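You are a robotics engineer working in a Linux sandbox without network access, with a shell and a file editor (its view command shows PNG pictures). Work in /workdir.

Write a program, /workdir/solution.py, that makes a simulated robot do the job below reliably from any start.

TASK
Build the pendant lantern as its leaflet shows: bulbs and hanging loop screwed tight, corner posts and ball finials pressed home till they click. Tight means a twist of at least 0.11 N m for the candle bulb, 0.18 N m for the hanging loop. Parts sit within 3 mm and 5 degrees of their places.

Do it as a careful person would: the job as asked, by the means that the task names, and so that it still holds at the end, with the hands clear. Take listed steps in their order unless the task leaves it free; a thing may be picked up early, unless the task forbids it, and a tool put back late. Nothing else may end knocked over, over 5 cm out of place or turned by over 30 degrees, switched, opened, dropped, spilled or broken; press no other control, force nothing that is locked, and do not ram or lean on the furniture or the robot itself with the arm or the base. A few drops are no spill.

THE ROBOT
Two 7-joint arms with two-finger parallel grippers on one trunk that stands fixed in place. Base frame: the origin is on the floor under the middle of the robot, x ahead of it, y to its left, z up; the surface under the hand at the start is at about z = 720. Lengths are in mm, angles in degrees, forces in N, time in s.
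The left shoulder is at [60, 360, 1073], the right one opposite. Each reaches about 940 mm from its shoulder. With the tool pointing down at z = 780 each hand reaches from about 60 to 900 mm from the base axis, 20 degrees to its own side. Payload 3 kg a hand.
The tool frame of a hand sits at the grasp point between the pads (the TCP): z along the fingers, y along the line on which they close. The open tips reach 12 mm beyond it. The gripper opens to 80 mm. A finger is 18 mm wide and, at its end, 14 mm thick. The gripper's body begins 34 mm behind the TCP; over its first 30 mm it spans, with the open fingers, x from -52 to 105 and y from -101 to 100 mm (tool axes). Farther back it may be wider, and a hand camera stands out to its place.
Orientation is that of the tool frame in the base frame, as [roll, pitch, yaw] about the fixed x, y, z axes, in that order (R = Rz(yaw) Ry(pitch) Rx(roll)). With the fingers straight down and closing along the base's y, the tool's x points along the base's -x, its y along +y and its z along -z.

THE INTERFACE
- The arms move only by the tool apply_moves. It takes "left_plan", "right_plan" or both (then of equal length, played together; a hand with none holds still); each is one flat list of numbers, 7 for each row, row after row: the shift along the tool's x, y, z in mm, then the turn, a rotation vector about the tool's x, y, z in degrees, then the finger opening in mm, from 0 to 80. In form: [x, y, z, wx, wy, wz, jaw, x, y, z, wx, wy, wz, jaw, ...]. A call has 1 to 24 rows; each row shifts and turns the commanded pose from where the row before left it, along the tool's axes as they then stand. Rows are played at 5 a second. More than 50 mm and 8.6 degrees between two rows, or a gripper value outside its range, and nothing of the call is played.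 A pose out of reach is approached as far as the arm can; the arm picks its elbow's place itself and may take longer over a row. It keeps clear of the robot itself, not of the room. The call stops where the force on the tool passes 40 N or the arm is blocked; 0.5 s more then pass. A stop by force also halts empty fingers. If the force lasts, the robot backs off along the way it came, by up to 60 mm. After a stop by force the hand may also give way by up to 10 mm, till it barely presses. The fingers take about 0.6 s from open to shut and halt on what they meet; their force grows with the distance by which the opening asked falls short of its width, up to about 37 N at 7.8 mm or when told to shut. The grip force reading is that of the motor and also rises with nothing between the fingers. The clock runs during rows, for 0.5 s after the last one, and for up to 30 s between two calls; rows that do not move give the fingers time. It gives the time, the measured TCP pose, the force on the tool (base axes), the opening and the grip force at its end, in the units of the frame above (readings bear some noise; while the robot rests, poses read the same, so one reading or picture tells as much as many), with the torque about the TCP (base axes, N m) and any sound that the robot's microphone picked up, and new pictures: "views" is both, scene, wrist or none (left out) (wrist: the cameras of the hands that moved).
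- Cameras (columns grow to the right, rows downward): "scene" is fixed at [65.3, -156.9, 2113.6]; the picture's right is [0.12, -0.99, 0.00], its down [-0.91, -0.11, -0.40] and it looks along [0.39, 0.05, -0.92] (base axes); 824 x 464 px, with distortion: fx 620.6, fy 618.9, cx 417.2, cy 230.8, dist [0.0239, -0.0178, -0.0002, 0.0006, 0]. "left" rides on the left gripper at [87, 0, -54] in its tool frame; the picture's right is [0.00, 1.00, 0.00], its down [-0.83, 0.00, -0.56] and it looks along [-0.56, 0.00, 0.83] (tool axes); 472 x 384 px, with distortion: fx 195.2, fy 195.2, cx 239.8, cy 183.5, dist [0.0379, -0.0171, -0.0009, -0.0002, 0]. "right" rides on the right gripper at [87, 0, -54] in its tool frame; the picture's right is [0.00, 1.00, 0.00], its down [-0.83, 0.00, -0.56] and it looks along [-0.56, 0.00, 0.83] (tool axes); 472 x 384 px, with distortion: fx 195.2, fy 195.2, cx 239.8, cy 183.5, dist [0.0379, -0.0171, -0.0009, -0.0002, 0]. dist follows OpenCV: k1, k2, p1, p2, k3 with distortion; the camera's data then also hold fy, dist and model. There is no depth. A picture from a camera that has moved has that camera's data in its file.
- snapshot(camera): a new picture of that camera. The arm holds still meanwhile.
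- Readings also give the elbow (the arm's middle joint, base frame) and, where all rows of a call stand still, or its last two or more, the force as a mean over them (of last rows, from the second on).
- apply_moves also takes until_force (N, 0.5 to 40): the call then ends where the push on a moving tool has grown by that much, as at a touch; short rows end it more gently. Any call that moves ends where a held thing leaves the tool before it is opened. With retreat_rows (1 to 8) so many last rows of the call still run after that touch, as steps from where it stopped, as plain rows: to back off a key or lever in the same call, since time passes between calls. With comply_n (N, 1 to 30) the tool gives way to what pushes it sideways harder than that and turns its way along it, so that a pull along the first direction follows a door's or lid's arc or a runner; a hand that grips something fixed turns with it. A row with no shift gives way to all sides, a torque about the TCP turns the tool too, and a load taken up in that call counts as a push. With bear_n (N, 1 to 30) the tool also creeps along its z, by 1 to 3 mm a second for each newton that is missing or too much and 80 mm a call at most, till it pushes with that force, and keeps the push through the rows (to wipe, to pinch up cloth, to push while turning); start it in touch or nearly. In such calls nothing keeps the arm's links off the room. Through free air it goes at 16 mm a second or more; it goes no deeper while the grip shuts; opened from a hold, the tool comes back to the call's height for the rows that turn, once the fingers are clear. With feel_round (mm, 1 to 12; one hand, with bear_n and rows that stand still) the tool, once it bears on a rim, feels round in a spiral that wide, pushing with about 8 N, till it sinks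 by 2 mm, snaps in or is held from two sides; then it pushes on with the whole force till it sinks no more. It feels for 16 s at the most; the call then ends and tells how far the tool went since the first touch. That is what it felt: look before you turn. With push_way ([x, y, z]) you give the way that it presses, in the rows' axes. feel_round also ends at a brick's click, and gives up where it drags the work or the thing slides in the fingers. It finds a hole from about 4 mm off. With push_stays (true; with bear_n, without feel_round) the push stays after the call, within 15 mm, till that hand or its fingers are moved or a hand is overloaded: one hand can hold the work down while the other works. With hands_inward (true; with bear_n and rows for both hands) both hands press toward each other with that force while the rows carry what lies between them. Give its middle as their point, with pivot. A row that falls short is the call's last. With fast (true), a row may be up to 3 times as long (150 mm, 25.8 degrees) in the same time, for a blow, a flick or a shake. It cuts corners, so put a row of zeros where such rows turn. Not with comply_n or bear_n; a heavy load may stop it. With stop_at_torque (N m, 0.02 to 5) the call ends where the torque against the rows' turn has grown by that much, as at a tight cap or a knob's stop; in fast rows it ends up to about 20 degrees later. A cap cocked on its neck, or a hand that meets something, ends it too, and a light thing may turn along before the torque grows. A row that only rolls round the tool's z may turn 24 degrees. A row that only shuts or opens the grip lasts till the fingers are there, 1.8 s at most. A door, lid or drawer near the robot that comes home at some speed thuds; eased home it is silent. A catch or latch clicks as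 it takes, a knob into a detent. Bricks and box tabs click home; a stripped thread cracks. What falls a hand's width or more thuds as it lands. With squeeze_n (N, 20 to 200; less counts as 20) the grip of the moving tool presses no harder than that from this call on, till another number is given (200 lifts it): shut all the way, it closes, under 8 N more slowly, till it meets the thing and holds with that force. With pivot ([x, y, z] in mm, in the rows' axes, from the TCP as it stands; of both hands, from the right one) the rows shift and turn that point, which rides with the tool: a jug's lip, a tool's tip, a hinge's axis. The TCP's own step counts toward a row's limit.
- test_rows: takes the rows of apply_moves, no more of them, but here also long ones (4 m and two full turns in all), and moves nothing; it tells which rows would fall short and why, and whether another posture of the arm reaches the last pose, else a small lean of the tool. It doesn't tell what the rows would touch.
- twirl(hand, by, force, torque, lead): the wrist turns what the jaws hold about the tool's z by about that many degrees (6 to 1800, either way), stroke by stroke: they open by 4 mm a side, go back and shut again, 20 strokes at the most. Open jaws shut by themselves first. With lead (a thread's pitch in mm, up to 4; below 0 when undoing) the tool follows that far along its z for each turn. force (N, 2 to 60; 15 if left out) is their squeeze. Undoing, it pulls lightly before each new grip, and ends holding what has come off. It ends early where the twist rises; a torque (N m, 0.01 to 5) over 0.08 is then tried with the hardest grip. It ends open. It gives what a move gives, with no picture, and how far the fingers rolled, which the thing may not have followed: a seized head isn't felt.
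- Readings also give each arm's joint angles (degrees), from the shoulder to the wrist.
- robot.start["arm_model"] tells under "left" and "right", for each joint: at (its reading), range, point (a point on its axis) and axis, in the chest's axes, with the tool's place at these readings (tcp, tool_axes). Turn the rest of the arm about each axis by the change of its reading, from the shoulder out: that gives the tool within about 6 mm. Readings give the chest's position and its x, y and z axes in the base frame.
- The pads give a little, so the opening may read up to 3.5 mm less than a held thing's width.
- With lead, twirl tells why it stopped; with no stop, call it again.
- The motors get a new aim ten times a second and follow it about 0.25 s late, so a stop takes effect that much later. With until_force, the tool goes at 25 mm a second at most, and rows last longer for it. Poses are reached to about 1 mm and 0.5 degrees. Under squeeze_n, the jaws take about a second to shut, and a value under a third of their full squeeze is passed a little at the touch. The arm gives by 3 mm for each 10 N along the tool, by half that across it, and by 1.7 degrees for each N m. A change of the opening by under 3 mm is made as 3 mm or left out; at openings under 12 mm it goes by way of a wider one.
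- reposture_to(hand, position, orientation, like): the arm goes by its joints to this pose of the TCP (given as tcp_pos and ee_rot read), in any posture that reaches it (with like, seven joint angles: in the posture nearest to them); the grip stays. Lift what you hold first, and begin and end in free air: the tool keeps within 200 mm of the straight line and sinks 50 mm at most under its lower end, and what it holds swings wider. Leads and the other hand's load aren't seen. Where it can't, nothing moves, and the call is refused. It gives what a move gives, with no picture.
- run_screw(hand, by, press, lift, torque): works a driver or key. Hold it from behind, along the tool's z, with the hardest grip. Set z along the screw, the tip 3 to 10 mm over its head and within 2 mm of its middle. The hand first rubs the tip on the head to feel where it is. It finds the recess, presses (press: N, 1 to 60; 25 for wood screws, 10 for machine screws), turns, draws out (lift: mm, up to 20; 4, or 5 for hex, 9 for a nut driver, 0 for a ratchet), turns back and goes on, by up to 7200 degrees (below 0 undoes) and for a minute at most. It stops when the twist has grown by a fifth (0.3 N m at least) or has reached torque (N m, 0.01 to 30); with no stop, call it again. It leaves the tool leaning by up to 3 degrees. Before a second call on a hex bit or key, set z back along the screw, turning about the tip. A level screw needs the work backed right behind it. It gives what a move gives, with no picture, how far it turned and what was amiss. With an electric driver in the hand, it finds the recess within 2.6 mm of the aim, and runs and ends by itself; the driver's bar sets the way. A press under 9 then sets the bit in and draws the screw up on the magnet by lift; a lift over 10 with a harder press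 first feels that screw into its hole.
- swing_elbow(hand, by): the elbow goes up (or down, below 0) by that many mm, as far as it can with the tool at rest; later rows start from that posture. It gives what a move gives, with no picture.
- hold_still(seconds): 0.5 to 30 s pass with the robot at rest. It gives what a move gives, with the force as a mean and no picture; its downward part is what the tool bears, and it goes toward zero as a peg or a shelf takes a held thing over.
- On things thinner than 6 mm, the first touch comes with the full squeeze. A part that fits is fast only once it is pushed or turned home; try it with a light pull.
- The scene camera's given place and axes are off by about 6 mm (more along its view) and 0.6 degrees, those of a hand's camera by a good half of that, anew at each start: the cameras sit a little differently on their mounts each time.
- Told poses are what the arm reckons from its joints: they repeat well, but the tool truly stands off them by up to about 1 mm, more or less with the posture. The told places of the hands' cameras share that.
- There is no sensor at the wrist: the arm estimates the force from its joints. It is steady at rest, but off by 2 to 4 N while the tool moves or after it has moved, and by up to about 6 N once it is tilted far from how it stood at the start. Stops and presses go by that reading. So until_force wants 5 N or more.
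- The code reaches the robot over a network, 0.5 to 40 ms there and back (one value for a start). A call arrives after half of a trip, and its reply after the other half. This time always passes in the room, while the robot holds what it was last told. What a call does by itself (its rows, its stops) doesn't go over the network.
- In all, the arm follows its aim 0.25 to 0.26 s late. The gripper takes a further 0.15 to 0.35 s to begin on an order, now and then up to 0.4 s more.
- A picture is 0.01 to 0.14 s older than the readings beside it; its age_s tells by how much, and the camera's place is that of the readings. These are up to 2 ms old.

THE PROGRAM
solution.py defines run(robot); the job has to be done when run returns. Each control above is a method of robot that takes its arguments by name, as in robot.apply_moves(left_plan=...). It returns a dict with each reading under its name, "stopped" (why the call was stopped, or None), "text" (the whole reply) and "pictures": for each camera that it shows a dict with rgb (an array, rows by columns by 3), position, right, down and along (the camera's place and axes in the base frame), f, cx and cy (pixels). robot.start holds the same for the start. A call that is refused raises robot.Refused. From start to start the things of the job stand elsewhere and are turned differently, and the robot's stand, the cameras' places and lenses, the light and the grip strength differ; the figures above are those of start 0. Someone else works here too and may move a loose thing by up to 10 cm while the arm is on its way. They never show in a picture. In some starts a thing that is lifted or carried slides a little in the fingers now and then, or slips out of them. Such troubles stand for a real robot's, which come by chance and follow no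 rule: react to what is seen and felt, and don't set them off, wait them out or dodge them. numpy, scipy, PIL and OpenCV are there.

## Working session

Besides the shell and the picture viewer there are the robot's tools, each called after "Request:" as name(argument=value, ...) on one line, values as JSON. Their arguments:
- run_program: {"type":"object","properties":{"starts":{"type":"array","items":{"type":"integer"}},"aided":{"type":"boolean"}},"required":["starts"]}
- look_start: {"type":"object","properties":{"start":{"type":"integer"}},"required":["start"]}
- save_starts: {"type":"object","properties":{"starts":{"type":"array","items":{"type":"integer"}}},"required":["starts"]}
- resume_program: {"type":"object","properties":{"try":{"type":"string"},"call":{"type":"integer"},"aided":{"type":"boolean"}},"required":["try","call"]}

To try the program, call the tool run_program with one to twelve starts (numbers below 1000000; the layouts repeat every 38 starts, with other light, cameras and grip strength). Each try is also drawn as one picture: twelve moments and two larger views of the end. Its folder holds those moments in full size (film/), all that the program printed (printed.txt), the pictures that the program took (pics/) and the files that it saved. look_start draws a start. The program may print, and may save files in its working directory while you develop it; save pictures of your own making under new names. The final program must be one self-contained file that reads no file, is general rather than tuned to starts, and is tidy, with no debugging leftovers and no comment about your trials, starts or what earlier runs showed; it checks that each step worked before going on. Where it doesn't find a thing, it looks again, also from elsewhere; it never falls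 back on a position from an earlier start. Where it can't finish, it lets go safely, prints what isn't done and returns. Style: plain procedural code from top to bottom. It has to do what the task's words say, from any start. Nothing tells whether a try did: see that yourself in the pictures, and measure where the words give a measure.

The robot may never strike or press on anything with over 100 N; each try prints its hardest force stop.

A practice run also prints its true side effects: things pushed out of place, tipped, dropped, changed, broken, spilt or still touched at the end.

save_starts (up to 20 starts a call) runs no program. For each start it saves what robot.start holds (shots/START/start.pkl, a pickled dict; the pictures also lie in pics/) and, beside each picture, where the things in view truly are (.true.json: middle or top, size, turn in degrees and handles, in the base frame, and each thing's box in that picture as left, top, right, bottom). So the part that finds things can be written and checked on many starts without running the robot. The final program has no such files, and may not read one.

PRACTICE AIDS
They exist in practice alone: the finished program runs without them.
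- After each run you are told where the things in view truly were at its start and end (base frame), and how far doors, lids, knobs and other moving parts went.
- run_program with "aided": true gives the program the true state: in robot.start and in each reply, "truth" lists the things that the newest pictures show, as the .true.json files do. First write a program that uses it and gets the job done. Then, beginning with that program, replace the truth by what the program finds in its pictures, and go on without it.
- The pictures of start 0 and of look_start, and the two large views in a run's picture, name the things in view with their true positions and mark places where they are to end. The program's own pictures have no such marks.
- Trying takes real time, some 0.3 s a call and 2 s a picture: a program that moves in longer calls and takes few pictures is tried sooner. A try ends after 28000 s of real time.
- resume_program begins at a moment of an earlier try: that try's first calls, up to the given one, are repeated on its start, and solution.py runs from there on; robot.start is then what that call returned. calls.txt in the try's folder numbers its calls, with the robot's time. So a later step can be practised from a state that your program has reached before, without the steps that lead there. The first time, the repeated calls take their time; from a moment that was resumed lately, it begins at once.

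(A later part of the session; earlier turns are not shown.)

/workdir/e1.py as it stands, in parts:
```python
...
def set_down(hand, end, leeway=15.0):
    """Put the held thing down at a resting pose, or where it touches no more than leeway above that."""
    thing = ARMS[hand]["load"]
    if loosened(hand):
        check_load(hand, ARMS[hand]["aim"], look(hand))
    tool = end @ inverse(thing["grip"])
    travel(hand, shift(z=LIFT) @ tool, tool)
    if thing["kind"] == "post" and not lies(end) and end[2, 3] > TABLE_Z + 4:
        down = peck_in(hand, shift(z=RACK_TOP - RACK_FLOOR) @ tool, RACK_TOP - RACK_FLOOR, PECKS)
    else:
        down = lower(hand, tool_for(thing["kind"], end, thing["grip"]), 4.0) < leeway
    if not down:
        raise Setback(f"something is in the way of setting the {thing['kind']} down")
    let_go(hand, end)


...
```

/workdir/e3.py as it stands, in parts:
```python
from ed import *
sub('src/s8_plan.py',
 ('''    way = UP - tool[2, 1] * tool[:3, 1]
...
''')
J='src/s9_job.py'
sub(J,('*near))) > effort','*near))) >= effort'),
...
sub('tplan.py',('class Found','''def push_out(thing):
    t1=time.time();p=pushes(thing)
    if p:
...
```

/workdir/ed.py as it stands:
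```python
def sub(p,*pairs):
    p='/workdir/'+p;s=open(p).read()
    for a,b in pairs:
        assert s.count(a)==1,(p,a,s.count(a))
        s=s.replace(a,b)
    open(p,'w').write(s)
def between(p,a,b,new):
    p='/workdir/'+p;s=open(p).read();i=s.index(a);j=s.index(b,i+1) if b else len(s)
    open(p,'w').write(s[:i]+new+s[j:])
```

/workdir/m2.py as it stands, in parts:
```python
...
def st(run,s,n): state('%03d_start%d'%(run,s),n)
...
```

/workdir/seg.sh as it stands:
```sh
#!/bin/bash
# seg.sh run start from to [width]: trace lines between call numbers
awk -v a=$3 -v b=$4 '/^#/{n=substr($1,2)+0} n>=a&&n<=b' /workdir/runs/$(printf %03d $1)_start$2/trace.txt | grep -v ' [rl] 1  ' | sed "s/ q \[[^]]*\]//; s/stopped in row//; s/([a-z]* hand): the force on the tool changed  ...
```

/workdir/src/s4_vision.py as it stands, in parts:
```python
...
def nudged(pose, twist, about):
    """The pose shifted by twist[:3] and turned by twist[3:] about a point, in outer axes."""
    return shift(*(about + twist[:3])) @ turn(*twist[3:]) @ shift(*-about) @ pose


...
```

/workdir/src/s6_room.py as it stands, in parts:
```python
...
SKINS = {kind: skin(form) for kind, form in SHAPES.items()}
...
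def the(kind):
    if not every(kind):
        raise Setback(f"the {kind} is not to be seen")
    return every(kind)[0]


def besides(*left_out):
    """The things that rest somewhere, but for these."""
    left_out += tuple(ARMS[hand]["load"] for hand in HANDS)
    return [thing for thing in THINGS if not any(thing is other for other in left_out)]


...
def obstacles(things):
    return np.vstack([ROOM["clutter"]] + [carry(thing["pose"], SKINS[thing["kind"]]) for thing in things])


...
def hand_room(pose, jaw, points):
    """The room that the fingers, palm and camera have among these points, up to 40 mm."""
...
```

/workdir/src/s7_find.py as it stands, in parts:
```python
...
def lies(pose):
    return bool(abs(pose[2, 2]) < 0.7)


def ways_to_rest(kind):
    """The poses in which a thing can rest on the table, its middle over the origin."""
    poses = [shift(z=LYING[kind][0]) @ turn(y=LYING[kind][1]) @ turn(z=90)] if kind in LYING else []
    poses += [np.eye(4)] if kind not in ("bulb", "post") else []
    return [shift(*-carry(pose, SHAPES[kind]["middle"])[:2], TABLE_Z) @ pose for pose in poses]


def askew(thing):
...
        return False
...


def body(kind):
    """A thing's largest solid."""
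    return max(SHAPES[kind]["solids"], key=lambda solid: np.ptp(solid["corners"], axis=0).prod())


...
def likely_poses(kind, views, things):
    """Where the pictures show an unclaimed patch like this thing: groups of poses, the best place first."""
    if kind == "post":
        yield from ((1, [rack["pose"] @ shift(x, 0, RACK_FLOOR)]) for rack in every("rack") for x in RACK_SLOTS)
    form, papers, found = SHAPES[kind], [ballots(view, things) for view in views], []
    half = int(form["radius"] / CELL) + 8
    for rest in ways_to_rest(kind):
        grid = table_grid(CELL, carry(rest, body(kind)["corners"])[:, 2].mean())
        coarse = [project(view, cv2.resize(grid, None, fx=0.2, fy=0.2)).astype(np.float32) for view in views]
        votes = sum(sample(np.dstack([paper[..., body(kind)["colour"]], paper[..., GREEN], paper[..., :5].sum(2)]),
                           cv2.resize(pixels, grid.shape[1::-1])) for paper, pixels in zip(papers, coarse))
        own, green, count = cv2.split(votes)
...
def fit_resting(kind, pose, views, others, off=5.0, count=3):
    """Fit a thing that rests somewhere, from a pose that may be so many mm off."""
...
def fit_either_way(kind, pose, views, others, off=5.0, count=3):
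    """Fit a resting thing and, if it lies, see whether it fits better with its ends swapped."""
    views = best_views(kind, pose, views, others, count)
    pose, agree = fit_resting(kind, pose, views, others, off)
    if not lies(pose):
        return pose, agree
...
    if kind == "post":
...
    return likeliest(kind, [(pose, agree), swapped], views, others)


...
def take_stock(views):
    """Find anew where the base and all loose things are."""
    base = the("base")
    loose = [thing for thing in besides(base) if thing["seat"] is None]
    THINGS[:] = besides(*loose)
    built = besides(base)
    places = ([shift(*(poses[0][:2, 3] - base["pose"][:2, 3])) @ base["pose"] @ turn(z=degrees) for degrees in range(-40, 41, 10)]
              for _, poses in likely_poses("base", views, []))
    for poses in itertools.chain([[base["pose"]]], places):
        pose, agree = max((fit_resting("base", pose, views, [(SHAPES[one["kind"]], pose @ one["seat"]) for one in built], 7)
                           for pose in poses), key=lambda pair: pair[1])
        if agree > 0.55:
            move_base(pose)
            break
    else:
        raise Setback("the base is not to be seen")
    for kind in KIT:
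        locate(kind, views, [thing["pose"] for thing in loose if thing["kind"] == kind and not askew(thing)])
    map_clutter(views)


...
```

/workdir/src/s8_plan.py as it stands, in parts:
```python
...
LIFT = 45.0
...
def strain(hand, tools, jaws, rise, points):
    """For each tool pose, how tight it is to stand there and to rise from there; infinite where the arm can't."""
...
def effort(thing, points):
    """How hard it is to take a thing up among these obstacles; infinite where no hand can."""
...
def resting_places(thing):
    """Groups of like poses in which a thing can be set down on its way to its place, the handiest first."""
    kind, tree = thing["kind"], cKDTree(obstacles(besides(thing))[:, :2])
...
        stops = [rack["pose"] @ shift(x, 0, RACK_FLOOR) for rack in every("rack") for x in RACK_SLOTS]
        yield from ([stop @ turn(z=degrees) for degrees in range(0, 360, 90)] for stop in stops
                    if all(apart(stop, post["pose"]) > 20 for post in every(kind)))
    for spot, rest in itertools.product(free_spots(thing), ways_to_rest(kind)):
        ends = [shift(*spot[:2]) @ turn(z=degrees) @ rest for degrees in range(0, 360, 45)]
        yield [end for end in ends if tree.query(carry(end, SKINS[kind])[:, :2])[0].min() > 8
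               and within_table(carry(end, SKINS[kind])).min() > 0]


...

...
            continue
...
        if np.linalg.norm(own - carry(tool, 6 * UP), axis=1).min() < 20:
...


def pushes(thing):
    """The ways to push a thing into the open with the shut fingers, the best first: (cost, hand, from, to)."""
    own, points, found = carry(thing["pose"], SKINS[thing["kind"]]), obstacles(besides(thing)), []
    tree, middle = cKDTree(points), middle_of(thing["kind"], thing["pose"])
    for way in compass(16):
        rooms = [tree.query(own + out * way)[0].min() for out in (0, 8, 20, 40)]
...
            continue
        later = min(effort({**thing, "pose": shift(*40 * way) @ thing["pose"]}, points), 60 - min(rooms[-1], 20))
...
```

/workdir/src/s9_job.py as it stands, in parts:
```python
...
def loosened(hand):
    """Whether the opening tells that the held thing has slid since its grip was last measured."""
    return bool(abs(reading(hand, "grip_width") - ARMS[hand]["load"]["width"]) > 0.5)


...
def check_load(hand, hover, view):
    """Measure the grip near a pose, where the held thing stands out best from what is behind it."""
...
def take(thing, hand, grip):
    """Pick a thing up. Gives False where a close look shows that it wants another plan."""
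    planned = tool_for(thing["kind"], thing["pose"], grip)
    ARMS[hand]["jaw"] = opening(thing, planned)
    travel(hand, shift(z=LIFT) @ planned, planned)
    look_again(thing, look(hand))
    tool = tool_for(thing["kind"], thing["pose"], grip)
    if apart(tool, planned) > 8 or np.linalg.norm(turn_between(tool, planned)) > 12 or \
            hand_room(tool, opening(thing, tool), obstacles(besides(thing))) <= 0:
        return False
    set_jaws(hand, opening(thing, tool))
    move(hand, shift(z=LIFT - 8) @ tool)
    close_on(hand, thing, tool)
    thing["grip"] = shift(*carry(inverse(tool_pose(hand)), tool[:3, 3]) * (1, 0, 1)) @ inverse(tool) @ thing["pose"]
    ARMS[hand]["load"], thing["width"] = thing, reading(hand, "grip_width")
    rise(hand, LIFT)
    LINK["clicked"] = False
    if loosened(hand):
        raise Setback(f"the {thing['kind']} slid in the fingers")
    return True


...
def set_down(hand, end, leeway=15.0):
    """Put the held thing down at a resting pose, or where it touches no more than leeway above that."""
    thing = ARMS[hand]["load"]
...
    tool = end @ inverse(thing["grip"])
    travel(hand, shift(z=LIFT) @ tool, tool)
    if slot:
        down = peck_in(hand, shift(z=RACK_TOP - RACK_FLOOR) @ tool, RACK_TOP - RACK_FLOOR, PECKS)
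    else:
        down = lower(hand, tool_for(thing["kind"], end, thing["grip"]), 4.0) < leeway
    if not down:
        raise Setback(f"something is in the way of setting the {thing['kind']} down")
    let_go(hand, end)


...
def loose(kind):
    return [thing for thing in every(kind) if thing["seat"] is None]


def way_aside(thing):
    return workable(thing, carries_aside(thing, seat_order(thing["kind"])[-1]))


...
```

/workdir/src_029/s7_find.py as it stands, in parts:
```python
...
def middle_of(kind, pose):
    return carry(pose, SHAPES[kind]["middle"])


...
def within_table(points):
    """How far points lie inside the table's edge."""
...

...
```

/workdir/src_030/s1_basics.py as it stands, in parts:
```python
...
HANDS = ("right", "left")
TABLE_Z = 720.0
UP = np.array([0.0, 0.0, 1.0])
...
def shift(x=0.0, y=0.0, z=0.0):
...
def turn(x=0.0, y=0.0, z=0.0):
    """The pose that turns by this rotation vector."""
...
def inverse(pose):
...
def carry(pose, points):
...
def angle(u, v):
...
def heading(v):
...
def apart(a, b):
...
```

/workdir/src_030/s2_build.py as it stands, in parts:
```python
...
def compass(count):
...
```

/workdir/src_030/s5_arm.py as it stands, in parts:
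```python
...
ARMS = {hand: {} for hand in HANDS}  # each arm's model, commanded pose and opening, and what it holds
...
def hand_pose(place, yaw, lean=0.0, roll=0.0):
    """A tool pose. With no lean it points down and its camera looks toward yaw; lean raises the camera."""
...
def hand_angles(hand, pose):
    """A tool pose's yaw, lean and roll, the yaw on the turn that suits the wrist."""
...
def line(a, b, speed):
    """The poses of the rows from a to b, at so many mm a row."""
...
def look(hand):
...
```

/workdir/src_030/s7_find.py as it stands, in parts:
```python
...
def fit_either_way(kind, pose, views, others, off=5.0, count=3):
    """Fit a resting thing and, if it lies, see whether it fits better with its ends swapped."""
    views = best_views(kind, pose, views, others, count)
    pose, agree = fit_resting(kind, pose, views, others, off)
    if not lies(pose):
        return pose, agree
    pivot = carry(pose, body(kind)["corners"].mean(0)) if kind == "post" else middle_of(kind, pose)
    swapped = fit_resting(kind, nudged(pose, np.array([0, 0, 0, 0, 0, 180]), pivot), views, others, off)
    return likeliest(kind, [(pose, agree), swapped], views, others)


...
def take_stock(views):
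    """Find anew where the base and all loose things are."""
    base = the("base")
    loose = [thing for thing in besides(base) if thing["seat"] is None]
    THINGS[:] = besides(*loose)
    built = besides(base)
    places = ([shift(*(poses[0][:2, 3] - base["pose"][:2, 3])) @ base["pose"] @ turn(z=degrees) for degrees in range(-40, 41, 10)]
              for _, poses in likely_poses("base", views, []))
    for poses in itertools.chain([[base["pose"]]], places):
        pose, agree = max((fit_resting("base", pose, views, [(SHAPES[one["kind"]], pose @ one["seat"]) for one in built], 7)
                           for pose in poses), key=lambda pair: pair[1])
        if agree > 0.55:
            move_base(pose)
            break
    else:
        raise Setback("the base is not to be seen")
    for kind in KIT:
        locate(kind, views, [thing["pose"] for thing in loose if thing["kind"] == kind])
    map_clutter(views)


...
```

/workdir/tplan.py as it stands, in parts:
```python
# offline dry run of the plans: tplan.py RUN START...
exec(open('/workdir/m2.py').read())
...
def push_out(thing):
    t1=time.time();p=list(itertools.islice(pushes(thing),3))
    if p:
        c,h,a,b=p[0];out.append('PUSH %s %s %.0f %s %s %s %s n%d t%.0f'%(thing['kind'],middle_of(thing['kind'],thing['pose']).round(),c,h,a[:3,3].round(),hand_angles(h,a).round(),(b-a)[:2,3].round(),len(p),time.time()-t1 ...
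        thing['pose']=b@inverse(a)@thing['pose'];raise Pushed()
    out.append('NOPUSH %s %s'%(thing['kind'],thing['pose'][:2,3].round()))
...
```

View /workdir/v/a.png

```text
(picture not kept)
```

```bash
cd /workdir; cat > e4.py <<'E'
from ed import *
between('src/s8_plan.py','def pushes',None,'''def tips_behind(own, way):
    """The poses in which the shut fingers stand just behind these points, to push them this way: (cost, tool pose)."""
    across, middle = np.cross(UP, way), (own.min(0) + own.max(0)) / 2
    heights = np.linspace(own[:, 2].min() + 2, own[:, 2].max() - 5, 3)
    for height, side, yaw, lean in itertools.product(heights, (0, -0.35, 0.35), range(0, 360, 45), (0, 30, 45, 58, -20)):
        tool = hand_pose(middle + side * np.ptp(own @ across) * across, heading(way) + yaw, lean)
        tool[2, 3] += height - carry(tool, [(-9, 0, 12), (9, 0, 12)])[:, 2].min()
        while 0 <= (room := hand_room(tool, 0, own)) < 2 and apart(tool, shift(*middle)) < 130:
            tool = shift(*(room - 3) * way) @ tool
        if room >= 2 and np.linalg.norm(own - carry(tool, 6 * UP), axis=1).min() < 20:
            yield (height - TABLE_Z) / 4 + 12 * abs(side) + abs(lean) / 10 + yaw % 90 / 10, tool


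def pushes(thing):
    """The ways to push a thing into the open with the shut fingers, the best first: (cost, hand, from, to)."""
    own, points, found = carry(thing["pose"], SKINS[thing["kind"]]), obstacles(besides(thing)), []
    tree, middle = cKDTree(points), middle_of(thing["kind"], thing["pose"])
    for way in compass(16):
        rooms = [tree.query(own + out * way)[0].min() for out in (0, 8, 20, 40)]
        if min(rooms) < min(rooms[0] - 1, 5) or within_table(middle + 40 * way) < min(within_table(middle) - 1, 60):
            continue
        later = min(effort({**thing, "pose": shift(*40 * way) @ thing["pose"]}, points), 60 - min(rooms[-1], 20))
        tips = list(tips_behind(own, way))
        starts, ends = [tool for _, tool in tips], [shift(*40 * way) @ tool for _, tool in tips]
        for hand in HANDS if tips else ():
            costs = (strain(hand, starts, [0] * len(tips), LIFT, np.vstack([points, own]))
                     + strain(hand, ends, [0] * len(tips), LIFT, points) + [later + cost for cost, _ in tips])
            found += [(cost, hand, start, end) for cost, start, end in zip(costs, starts, ends) if cost < np.inf]
    return (push for push in sorted(found, key=lambda push: push[0])
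            if all(hand_room(tool, 0, points) > 1 for tool in line(*push[2:], 8.0)))
''')
sub('src/s8_plan.py',('while 0 <= (room := hand_room(tool, 0, own)) < 2 and apart(tool, shift(*middle)) < 130:\n            tool = shift(*(room - 3) * way) @ tool\n        if room >= 2 and ',
 'if hand_room(tool, 0, own[:0]) < 2:\n            continue\n        while hand_room(tool, 0, own) < 2:\n            tool = shift(*-2 * way) @ tool\n        if '))
sub('tplan.py',('p=pushes(thing)','p=list(itertools.islice(pushes(thing),3))'))
# strays
between('src/s9_job.py','def askew','def way_aside','')
sub('src/s7_find.py',('def body(kind)','''def askew(thing):
    """Whether a thing leans or lies on something, so that a grip on it can't be trusted for building."""
    kind, pose = thing["kind"], thing["pose"]
    if angle(pose[:3, 2], UP) < 8:
        return False
    rest = ways_to_rest(kind)[0]
    return abs(angle(pose[:3, 2], UP) - angle(rest[:3, 2], UP)) > 12 or middle_of(kind, pose)[2] > middle_of(kind, rest)[2] + 3


def body(kind)'''),
('''    pivot = carry(pose, body(kind)["corners"].mean(0)) if kind == "post" else middle_of(kind, pose)
    swapped = fit_resting(kind, nudged(pose, np.array([0, 0, 0, 0, 0, 180]), pivot), views, others, off)
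''','''    pivot, axis = middle_of(kind, pose), UP
    if kind == "post":
        pivot, axis = carry(pose, body(kind)["corners"].mean(0)), pose[:3, 1]
    swapped = fit_resting(kind, nudged(pose, np.hstack([0, 0, 0, 180 * axis]), pivot), views, others, off)
'''),
('for thing in loose if thing["kind"] == kind])','for thing in loose if thing["kind"] == kind and not askew(thing)])'))
sub('src/s8_plan.py',('''    if kind == "post":
        stops''','''    if kind == "post" and not askew(thing):
        stops'''))
sub('src/s9_job.py',('''    if loosened(hand):
        check_load(hand, ARMS[hand]["aim"], look(hand))
''','''    slot = thing["kind"] == "post" and not lies(end) and end[2, 3] > TABLE_Z + 4
    if slot or loosened(hand):
        check_load(hand, shift(z=LIFT) @ end @ inverse(thing["grip"]), look(hand))
'''),('''    if thing["kind"] == "post" and not lies(end) and end[2, 3] > TABLE_Z + 4:
        down''','''    if slot:
        down'''))
E
python3 e4.py; cat > x1.py <<'E'
from m2 import *
import sys
st(32,19,838)
t=loose('finial')[0];pts=obstacles(besides(t));rng=np.random.default_rng(int(sys.argv[1]));B=the('base')['pose'];tree=cKDTree(pts)
for i in range(40):
    t0=time.time();e=effort(t,pts);s=''
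    if e==np.inf:
        p=next(pushes(t),None);s='NOPUSH' if p is None else 'push %.0f %s %s %s'%(p[0],p[1],hand_angles(p[1],p[2]).round(),((p[3]-p[2])[:3,3]@B[:3,:3]).round())
    print(carry(inverse(B),middle_of('finial',t['pose'])).round(),'%.0f'%e,s,'t%.0f'%(time.time()-t0),flush=True)
    while 1:
        xy=rng.uniform(-125,125,2);t['pose']=shift(*carry(B,(*xy,0))[:2])@turn(z=rng.uniform(0,360))@ways_to_rest('finial')[0]
        if abs(xy).max()>90 and tree.query(carry(t['pose'],SKINS['finial']))[0].min()>2: break
E
(timeout 400 python3 x1.py 1 > o1.txt 2>&1 &); timeout 400 python3 x1.py 2 | tail -n +2; cat o1.txt
```

```text
[-102.   25.    9.] inf push 88 right [-113.   58.    0.] [-10.  39.   0.] t46
[ -78. -111.    9.] inf push 32 right [-68.  58.   0.] [-39. -10.   0.] t66
[ 33. 117.   9.] 13  t3
[ 3. 98.  9.] 19  t3
[-45. 106.   9.] 22  t3
[-100. -115.    9.] 17  t2
[-11.  99.   9.] 33  t3
[-29. 118.   9.] 12  t0
[ -97. -120.    9.] 7  t0
[-100.  -12.    9.] inf NOPUSH t67
[  2. 116.   9.] 11  t3
[-51. 107.   9.] 21  t3
[-122.  -51.    9.] 16  t2
[120. -14.   9.] 9  t0
[-113.  -28.    9.] 24  t3
[   6. -123.    9.] inf NOPUSH t69
[ 115. -110.    9.] 6  t0
[101.  92.   9.] inf push 31 right [135.  58.   0.] [ 24. -32.   0.] t56
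[-76. 107.   9.] inf push 52 right [158.  58.   0.] [-39. -10.   0.] t29
[  3. 113.   9.] 20  t2
[112. -47.   9.] 16  t2
[-118.   63.    9.] 22  t2
[115.  56.   9.] 11  t2
[-115.    7.    9.] inf push 36 right [-68.  58.   0.] [-10.  39.   0.] t75
[-109.   35.    9.] inf push 50 right [-90.  58.   0.] [ -6. -40.   0.] t49
[ -77. -105.    9.] inf push 47 right [-67.  58.   0.] [ 34. -21.   0.] t41
[ -56. -123.    9.] 18  t2
[116. -87.   9.] 10  t2
[ 99. -19.   9.] inf NOPUSH t60
[-119.   43.    9.] 13  t3
[  83. -109.    9.] inf push 77 left [90. 45.  0.] [-40.   6.   0.] t63
[-124.  -59.    9.] 9  t0
[124. -64.   9.] 6  t0
[-107.  -61.    9.] inf push 44 right [-45.  58.   0.] [ -6. -40.   0.] t43
[118.  69.   9.] 7  t0
[116. -25.   9.] 6  t0
[-75. 122.   9.] 18  t2
[ -2. 118.   9.] 10  t3
[ 101. -121.    9.] 6  t0
[125. -59.   9.] 6  t0
[-117.  -78.    9.] 17  t0
```

```bash
cd /workdir; ./seg.sh 32 7 724 733 200 | grep -v "^ fit"; echo; ./seg.sh 32 11 526 535 170; ./seg.sh 32 11 577 590 170 | grep "SEAT\|PLAN\|heard"; echo; ./seg.sh 32 17 598 607 170; echo;  ./seg.sh 32 18 909 916 170; grep -h SIGHT runs/032*/trace.txt | awk '$4<0.6{print $2,$3,$4}' | sort | uniq -c | tr '\n' ';'
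```

```text
#724 look 133
 SIGHT roof 200 0.91
 SEAT finial [0. 0.2 0.7] 0.67
CHECKPOINT 724 collar
PLAN collar right [660. -230. 720.] tilt 0.0 dir 0 yaw 90.0 pick [60. -25. 0.] to [679.4 -81.3 955.5] [58.6 -25. 0.]
#725 t1670 r swing_elbow {'by': 300} [606.8 -5.8 998.2] [167.9 0.1 0.1] F [-3.1 0.3 2.6] w 48.4 0.0 {'right hand out of reach, approached as far as the arm can': 'row 1'}
#726 t1705 r 24 [445.6 -193.6 920.7] [60. 0.1 0.2] F [-1.4 1.3 3.1] w 48.4 0.0 
#727 t1708 r 11 [659.6 -230. 841.9] [60. -24.9 0.1] F [-3.1 1. 2.3] w 48.4 0.1 
#728 t1709 r swing_elbow {'by': 300} [659.4 -230.1 841.8] [60. -24.9 0.1] F [-3.1 1.2 2.] w 48.4 0.1 {'right hand out of reach, approached as far as the arm can': 'row 1'}
#729 t1739 r 12 [660. -230.6 1040.2] [60. -0. 0.] F [-2.1 1.8 1.9] w 48.4 0.0 
#730 t1740 r swing_elbow {'by': 300} [660. -230.6 1040.2] [60. -0. 0.] F [-2.2 1.7 2.] w 48.4 0.2 {'right hand out of reach, approached as far as the arm can': 'row 1'}
#731 t1774 r 18 [660.3 -229.8 841.1] [59.9 -25.2 0.] F [-3.4 1.4 3.] w 48.4 0.0 
#732 t1775 r swing_elbow {'by': 300} [660.2 -229.7 841.3] [59.9 -25.1 0.] F [-2.7 1.5 2.8] w 48.4 0.0 {'right hand out of reach, approached as far as the arm can': 'row 1'}
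SETBACK there is no clear way for the right hand ['build', 'build_in', 'bring', 'transfer', 'take', 'travel', 'make_way']
#733 t1802 r 4 jaw [660.3 -229.8 841.1] [59.9 -25.1 0.] F [-2.8 1.7 2.8] w 48.4 0.2 

#526 look 88
 held post true-belief in tool [-135.7 -453.4 -57.7] tilt 0.2/0.0
 fit base sight_lantern moved [0.9 -1.2 -0.2] [0.1 -0. -0.] agree 0.84 ERR [-0.7 -0.4 0.8] tilt 0.1/0.0
 SIGHT base 180 0.84
#527 t1176 l 1 uf7.0} [786.1 -122. 918.6] [-180.6 34.4 -0.1] F [-1.2 1. 0.9] w 12.1 26.7 
 fit post fitted moved [0. 0. 0.] [0. 0. 0.] agree 0.00 
 fit post fitted moved [0. 0. 0.] [0. 0. 0.] agree 0.00 
#528 t1177 l 1 uf10.0} [785.8 -122. 917.2] [-180.6 34.4 -0.1] F [-0.8 0.9 1.] w 12.1 26.8 
#529 t1179 l 7 uf7.0} [785.8 -121.9 907.4] [-180.6 34.4 -0.1] F [-0.9 0.6 0.8] w 12.1 26.9 
#530 t1180 l 4 uf7.0} [785.8 -122. 894.] [-180.6 34.4 -0.1] F [-0.6 0.4 1.5] w 12.1 27.8 
 PECKS post 1 True
#531 t1184 l 23 uf28.0} [785.1 -122.1 892.8] [-180.6 34.9 0.2] F [-3.8 2.8 2.6] w 12.1 26.6 16 FORCE {'heard': 'snap'}
#532 t1186 l 4 jaw [785. -122.1 892.8] [-180.6 35. 0.2] F [-1.1 0.4 0.7] w 29.0 0.1 
#533 t1188 l 6 [785.7 -122.2 937.1] [-181. 34.4 -0.] F [-0.8 1.9 1.1] w 29.0 0.0 
#535 look 89
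 fit base sight_lantern moved [1. -1.5 -0.3] [0.1 -0. -0.1] agree 0.78 ERR [0.3 -0.6 0.7] tilt 0.1/0.0
 SIGHT base 218 0.78
 fit post check_seat moved [0. 0. 0.] [0. 0. 0.] agree 0.00 
 SEAT post [0. 0. 0.] 0.00
 fit post check_seat moved [0. 0. 0.] [0. 0. 0.] agree 0.00 
 SEAT post [0. 0. 0.] 0.00
SETBACK the post does not sit right ['build', 'build_in', 'check_seat']
 SEAT post [0. 0. 0.] 0.00
 SEAT post [0.3 0.4 0.1] 0.97
PLAN post left [590.4 333.7 728.] tilt 0.1 dir -22 yaw -2.6 pick [-182.6 14.9 -0.] to [787.5 24.2 730.] [-180.8 15. 0.]

#598 look 101
 held post true-belief in tool [1.1 -0.2 0.4] tilt 0.1/0.0
 fit base sight_lantern moved [-0.3 -1. -0.3] [0. 0. -0.1] agree 0.77 ERR [-0.6 0.1 0.7] tilt 0.1/0.0
 SIGHT base 180 0.77
#599 t1290 l 1 uf7.0} [813.8 -60.2 919.4] [-181. 24.9 0.] F [0.1 1.8 1.4] w 11.9 41.9 
 fit post fitted moved [0. 0. -0.] [-0. 0. 0.] agree 0.88 ERR [-1.2 -0.2 -0.1] tilt 0.1/0.0
 fit post fitted moved [0.1 0. -1.7] [-0. -0.2 -0.] agree 0.89 ERR [-1.1 -0.2 -1.8] tilt 0.3/0.0
#600 t1291 l 1 uf10.0} [813.8 -60.1 919.1] [-181. 24.9 0.] F [0.1 1.8 1.4] w 11.9 42.2 
#601 t1293 l 7 uf7.0} [813.9 -60.1 908.6] [-181. 24.9 0.] F [-1.2 1.6 0.3] w 11.9 42.3 
#602 t1294 l 4 uf7.0} [814.1 -60. 895.7] [-181. 24.9 0.] F [-1.2 3.9 1.6] w 11.9 42.2 
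 PECKS post 1 True
#603 t1298 l 23 uf28.0} [813.4 -59.8 893.9] [-181. 25.3 0.] F [-5.2 5.5 2.6] w 11.9 42.1 17 FORCE {'heard': 'snap'}
#604 t1301 l 4 jaw [813.3 -59.7 893.8] [-181. 25.3 0.] F [0. 2.3 1.] w 29.0 0.0 
#605 t1303 l 6 [814.1 -60.5 937.4] [-181. 24.8 -0.2] F [0.4 2.1 -0.3] w 29.0 0.1 
#607 look 102
 fit base sight_lantern moved [-0.3 -1.1 -0.5] [0. 0.1 0.] agree 0.84 ERR [-0.6 0. 0.5] tilt 0.1/0.0
 SIGHT base 218 0.84
 fit post check_seat moved [0. 0. 0.] [0. 0. 0.] agree 0.00 ERR [0.1 -0.3 -0.2] tilt 0.0/0.0
 SEAT post [0. 0. 0.] 0.00
 fit post check_seat moved [0. 0. 0.] [0. 0. 0.] agree 0.00 ERR [0.1 -0.3 -0.2] tilt 0.0/0.0
 SEAT post [0. 0. 0.] 0.00
SETBACK the post does not sit right ['build', 'build_in', 'check_seat']

#909 look 178
 fit roof sight_lantern moved [-0.5 0.3 0.3] [-0.1 -0. -0.2] agree 0.98 ERR [0.3 0.1 0.3] tilt 0.1/0.0
 SIGHT roof 220 0.98
 fit collar check_seat moved [-0.5 0.2 -1.] [0. -0. 0.] agree 1.00 ERR [0. -1. -0.7] tilt 0.0/0.0
 SEAT collar [-0.5 0.2 -1.] 1.00
CHECKPOINT 909 loop
PLAN loop right [844.6 -269.9 734.7] tilt 103.5 dir -30 yaw 59.8 pick [-120.2 35. 0.] to [623.5 -553.5 734.8] [-135. 35. -0.1]
#910 t1845 r 16 [862.8 -285.7 781.8] [-120.2 34.8 0.2] F [0.2 -2. 1.3] w 68.2 0.0 
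#912 look 179
 fit loop look_again moved [-0.7 -0.4 0.] [-0.2 -0.7 0.2] agree 0.78 
 fit loop look_again moved [-2.2 2.3 0.] [0. 2.8 -0.7] agree 0.14 
#913 t1847 r 4 jaw [862.8 -285.7 781.9] [-120.2 34.8 0.2] F [0.1 -1.8 1.4] w 68.2 0.2 
#915 t1850 r 8 uf10.0} [862. -286.4 736.1] [-120.8 34.8 0.2] F [0.9 -1.7 2.7] w 68.2 0.0 
#916 t1852 r 4 jaw [862.5 -286.6 736.7] [-120.8 34.9 0.4] F [0.7 -1.6 2.3] w 0.0 28.0 
SETBACK the fingers did not close on the loop ['build', 'build_in', 'bring', 'transfer', 'take', 'close_on']
      2 base 0 0.00;      1 base 1 0.00;      1 base 127 0.57;      1 base 3 0.00;      1 base 6 0.00;
```

```bash
cd /workdir; ls; wc -l src/*.py; cat mk.sh; cat devhook.py 2>/dev/null | head -80
```

```text
__pycache__
carries.py
dev0.py
devhook.py
devlib.py
devshapes.py
e1.py
e2.py
e3.py
e4.py
ed.py
ev.sh
exp.py
exp13.py
eyes13.pkl
f30.py
f31.py
f32.py
f33.py
f34.py
f35.py
lint.py
m1.py
m2.py
mk.sh
mont.py
o1.txt
o2.txt
pics
probe.py
runs
sb.sh
seg.sh
sheet.py
shots
show.py
skip.py
solution.py
src
src_029
src_030
start0
stats.py
t.py
tdet.py
tplan.py
tr.sh
v
x1.py
   69 src/s1_basics.py
  114 src/s2_build.py
   71 src/s3_parts.py
  221 src/s4_vision.py
  198 src/s5_arm.py
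  228 src/s6_room.py
  354 src/s7_find.py
  225 src/s8_plan.py
  539 src/s9_job.py
 2019 total
#!/bin/bash
# usage: mk.sh [state.pkl|-] extra files...
cd /workdir
st=$1; shift
cat src/s*.py > solution.py
if [ "$st" != "-" ]; then python3 -c "
import base64,zlib,sys
print('STATE=%r'%base64.b64encode(zlib.compress(open('$st','rb').read())))" >> solution.py; fi
cat devhook.py "$@" >> solution.py
python3 -m py_compile solution.py

# ---- development logging
import pickle, time, traceback
np.set_printoptions(precision=1, suppress=True, linewidth=250)
LOG = []
NCALL = [0]
TRACE = open('trace.txt', 'w')
def desc(T):
    return '%s tilt %.1f dir %.0f yaw %.1f' % (T[:3, 3], angle(T[:3, 2], UP), heading(T[:3, 2]), heading(T[:3, 0]))
def note(*a):
    print(*a, file=TRACE, flush=True)
_command = command
def command(name, **a):
    h = a.get('hand') or ('left' if 'left_plan' in a else 'right')
    NCALL[0] += 1
    try:
        r = _command(name, **a)
    except Setback as e:
        note('#%d REFUSED' % NCALL[0], e); raise
    opts = {k: v for k, v in a.items() if not k.endswith('_plan') and k not in ('hand', 'position', 'orientation', 'like')}
    extra = {k: v for k, v in r.items() if not k.startswith(('left_', 'right_', 'chest', 'left joints', 'right joints')) and k not in ('text', 'time', 'truth', 'pictures', 'stopped') and not k.startswith('stopped')}
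    note('#%d t%.0f %s %s' % (NCALL[0], r['time'], h[0], name if name != 'apply_moves' else len(a[h + '_plan']) // 7), opts or '', reading(h, 'tcp_pos'), hand_angles(h, tool_pose(h)), 'F', reading(h, 'force'), 'w', r[h + '_grip_width'], r[h + '_finger_force'], 'q', reading(h, 'joint angles').round().astype(int), r['stopped'] or '', extra or '')
    return r
def look(hand):
    settle(hand)
    NCALL[0] += 1
    r = LINK["robot"].snapshot(camera=hand)
    picture = r["pictures"][hand]
    rec = dict(picture, hand=hand, tag=NCALL[0], read={k: v for k, v in LINK['readings'].items() if k not in ('pictures', 'text', 'truth')}, eyes=dict(EYES), tints=dict(TINTS), things=[dict(t) for t in THINGS], truth=r.get('truth'), load={h: next((i for i, t in enumerate(THINGS) if t is ARMS[h]['load']), None) for h in HANDS}, who=[f.name for f in traceback.extract_stack()[-4:-1]])
    with open('pics.pkl', 'ab') as f: pickle.dump(rec, f)
    note('#%d look %d' % (NCALL[0], len(LOG)), rec['who']); LOG.append(r.get('truth'))
    t = ARMS[hand]['load']
    if t is not None:
        P = tool_pose(hand) @ t['grip']; m = middle_of(t['kind'], P); tr = true_near(TN.get(t['kind'], t['kind']), m)
        if tr: note('   held', t['kind'], 'true-belief in tool', (tr[0] - m) @ tool_pose(hand)[:3, :3], 'tilt %.1f/%.1f' % (angle(P[:3, 2], UP), tr[1]))
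    return make_view(picture, hand, tool_pose(hand), float(reading(hand, "grip_width")))
def true_near(name, p):
    ts = [t for t in (LOG[-1] or []) if name in t['name']]
    if ts:
        t = min(ts, key=lambda t: np.linalg.norm(np.array(t['centre']) - p)); return t['centre'], t['tilt'], t['yaw']
def checkpoint(name=''):
    pickle.dump(dict(THINGS=THINGS, TINTS=TINTS, EYES=EYES, ARMS=ARMS, ROOM={k: v for k, v in ROOM.items() if k != 'backdrops' or name in ('scanned', 'surveyed')}, FAILED=FAILED, n=NCALL[0], read={k: v for k, v in LINK['readings'].items() if k not in ('pictures', 'text', 'truth')}), open('state_%d.pkl' % NCALL[0], 'wb'))
    note('CHECKPOINT', NCALL[0], name)
def restore(robot):
    import base64, zlib
    s = pickle.loads(zlib.decompress(base64.b64decode(STATE)))
    THINGS[:] = s['THINGS']; EYES.update(s['EYES']); TINTS.update(s['TINTS']); ARMS.update(s['ARMS']); ROOM.update(s['ROOM']); NCALL[0] = s['n']
    LINK.update(robot=robot, readings=robot.start)
    if 'right_tcp_pos' not in robot.start:
        LINK['readings'] = robot.hold_still(seconds=0.5); NCALL[0] += 1

TN = {'base': 'lantern base', 'roof': 'lantern roof'}
_fit = fit
def fit(form, pose, views, *a, **k):
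    p, ag = _fit(form, pose, views, *a, **k)
    who = [f.name for f in traceback.extract_stack()[-7:-1]]
    if 'locate' not in who and 'identify' not in who:
        kind = next((n for n, f in SHAPES.items() if f is form), '?')
        m = carry(p, form['middle']); t = true_near(TN.get(kind, kind), m)
        tr = 'ERR %s tilt %.1f/%.1f' % (m - t[0], angle(p[:3, 2], UP), t[1]) if t and np.linalg.norm(m - t[0]) < 30 else ''
        note('   fit', kind, [w for w in who if w not in ('<genexpr>', 'fit_resting', 'fit_either_way')][-1], 'moved', m - carry(pose, form['middle']), turn_between(pose, p), 'agree %.2f' % ag, tr)
    return p, ag

_run = run
def run(robot):
    if "STATE" in globals():
        restore(robot); build(globals().get('UNSURE', False)); withdraw()
    else:
        _run(robot)
_peck_in = peck_in
def peck_in(hand, tool, depth, pecks):
    n = NCALL[0]; ok = _peck_in(hand, tool, depth, pecks)
    note('   PECKS', ARMS[hand]['load']['kind'], (NCALL[0] - n + 1) // 3, ok); return ok
_identify = identify
def identify(kind, cloud, views):
    n = len(THINGS); _identify(kind, cloud, views)
    note('IDENTIFY', kind, cloud.mean(0), len(cloud), len(views), desc(THINGS[-1]['pose']) if len(THINGS) > n else None, true_near(TN.get(kind, kind), cloud.mean(0)))
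```

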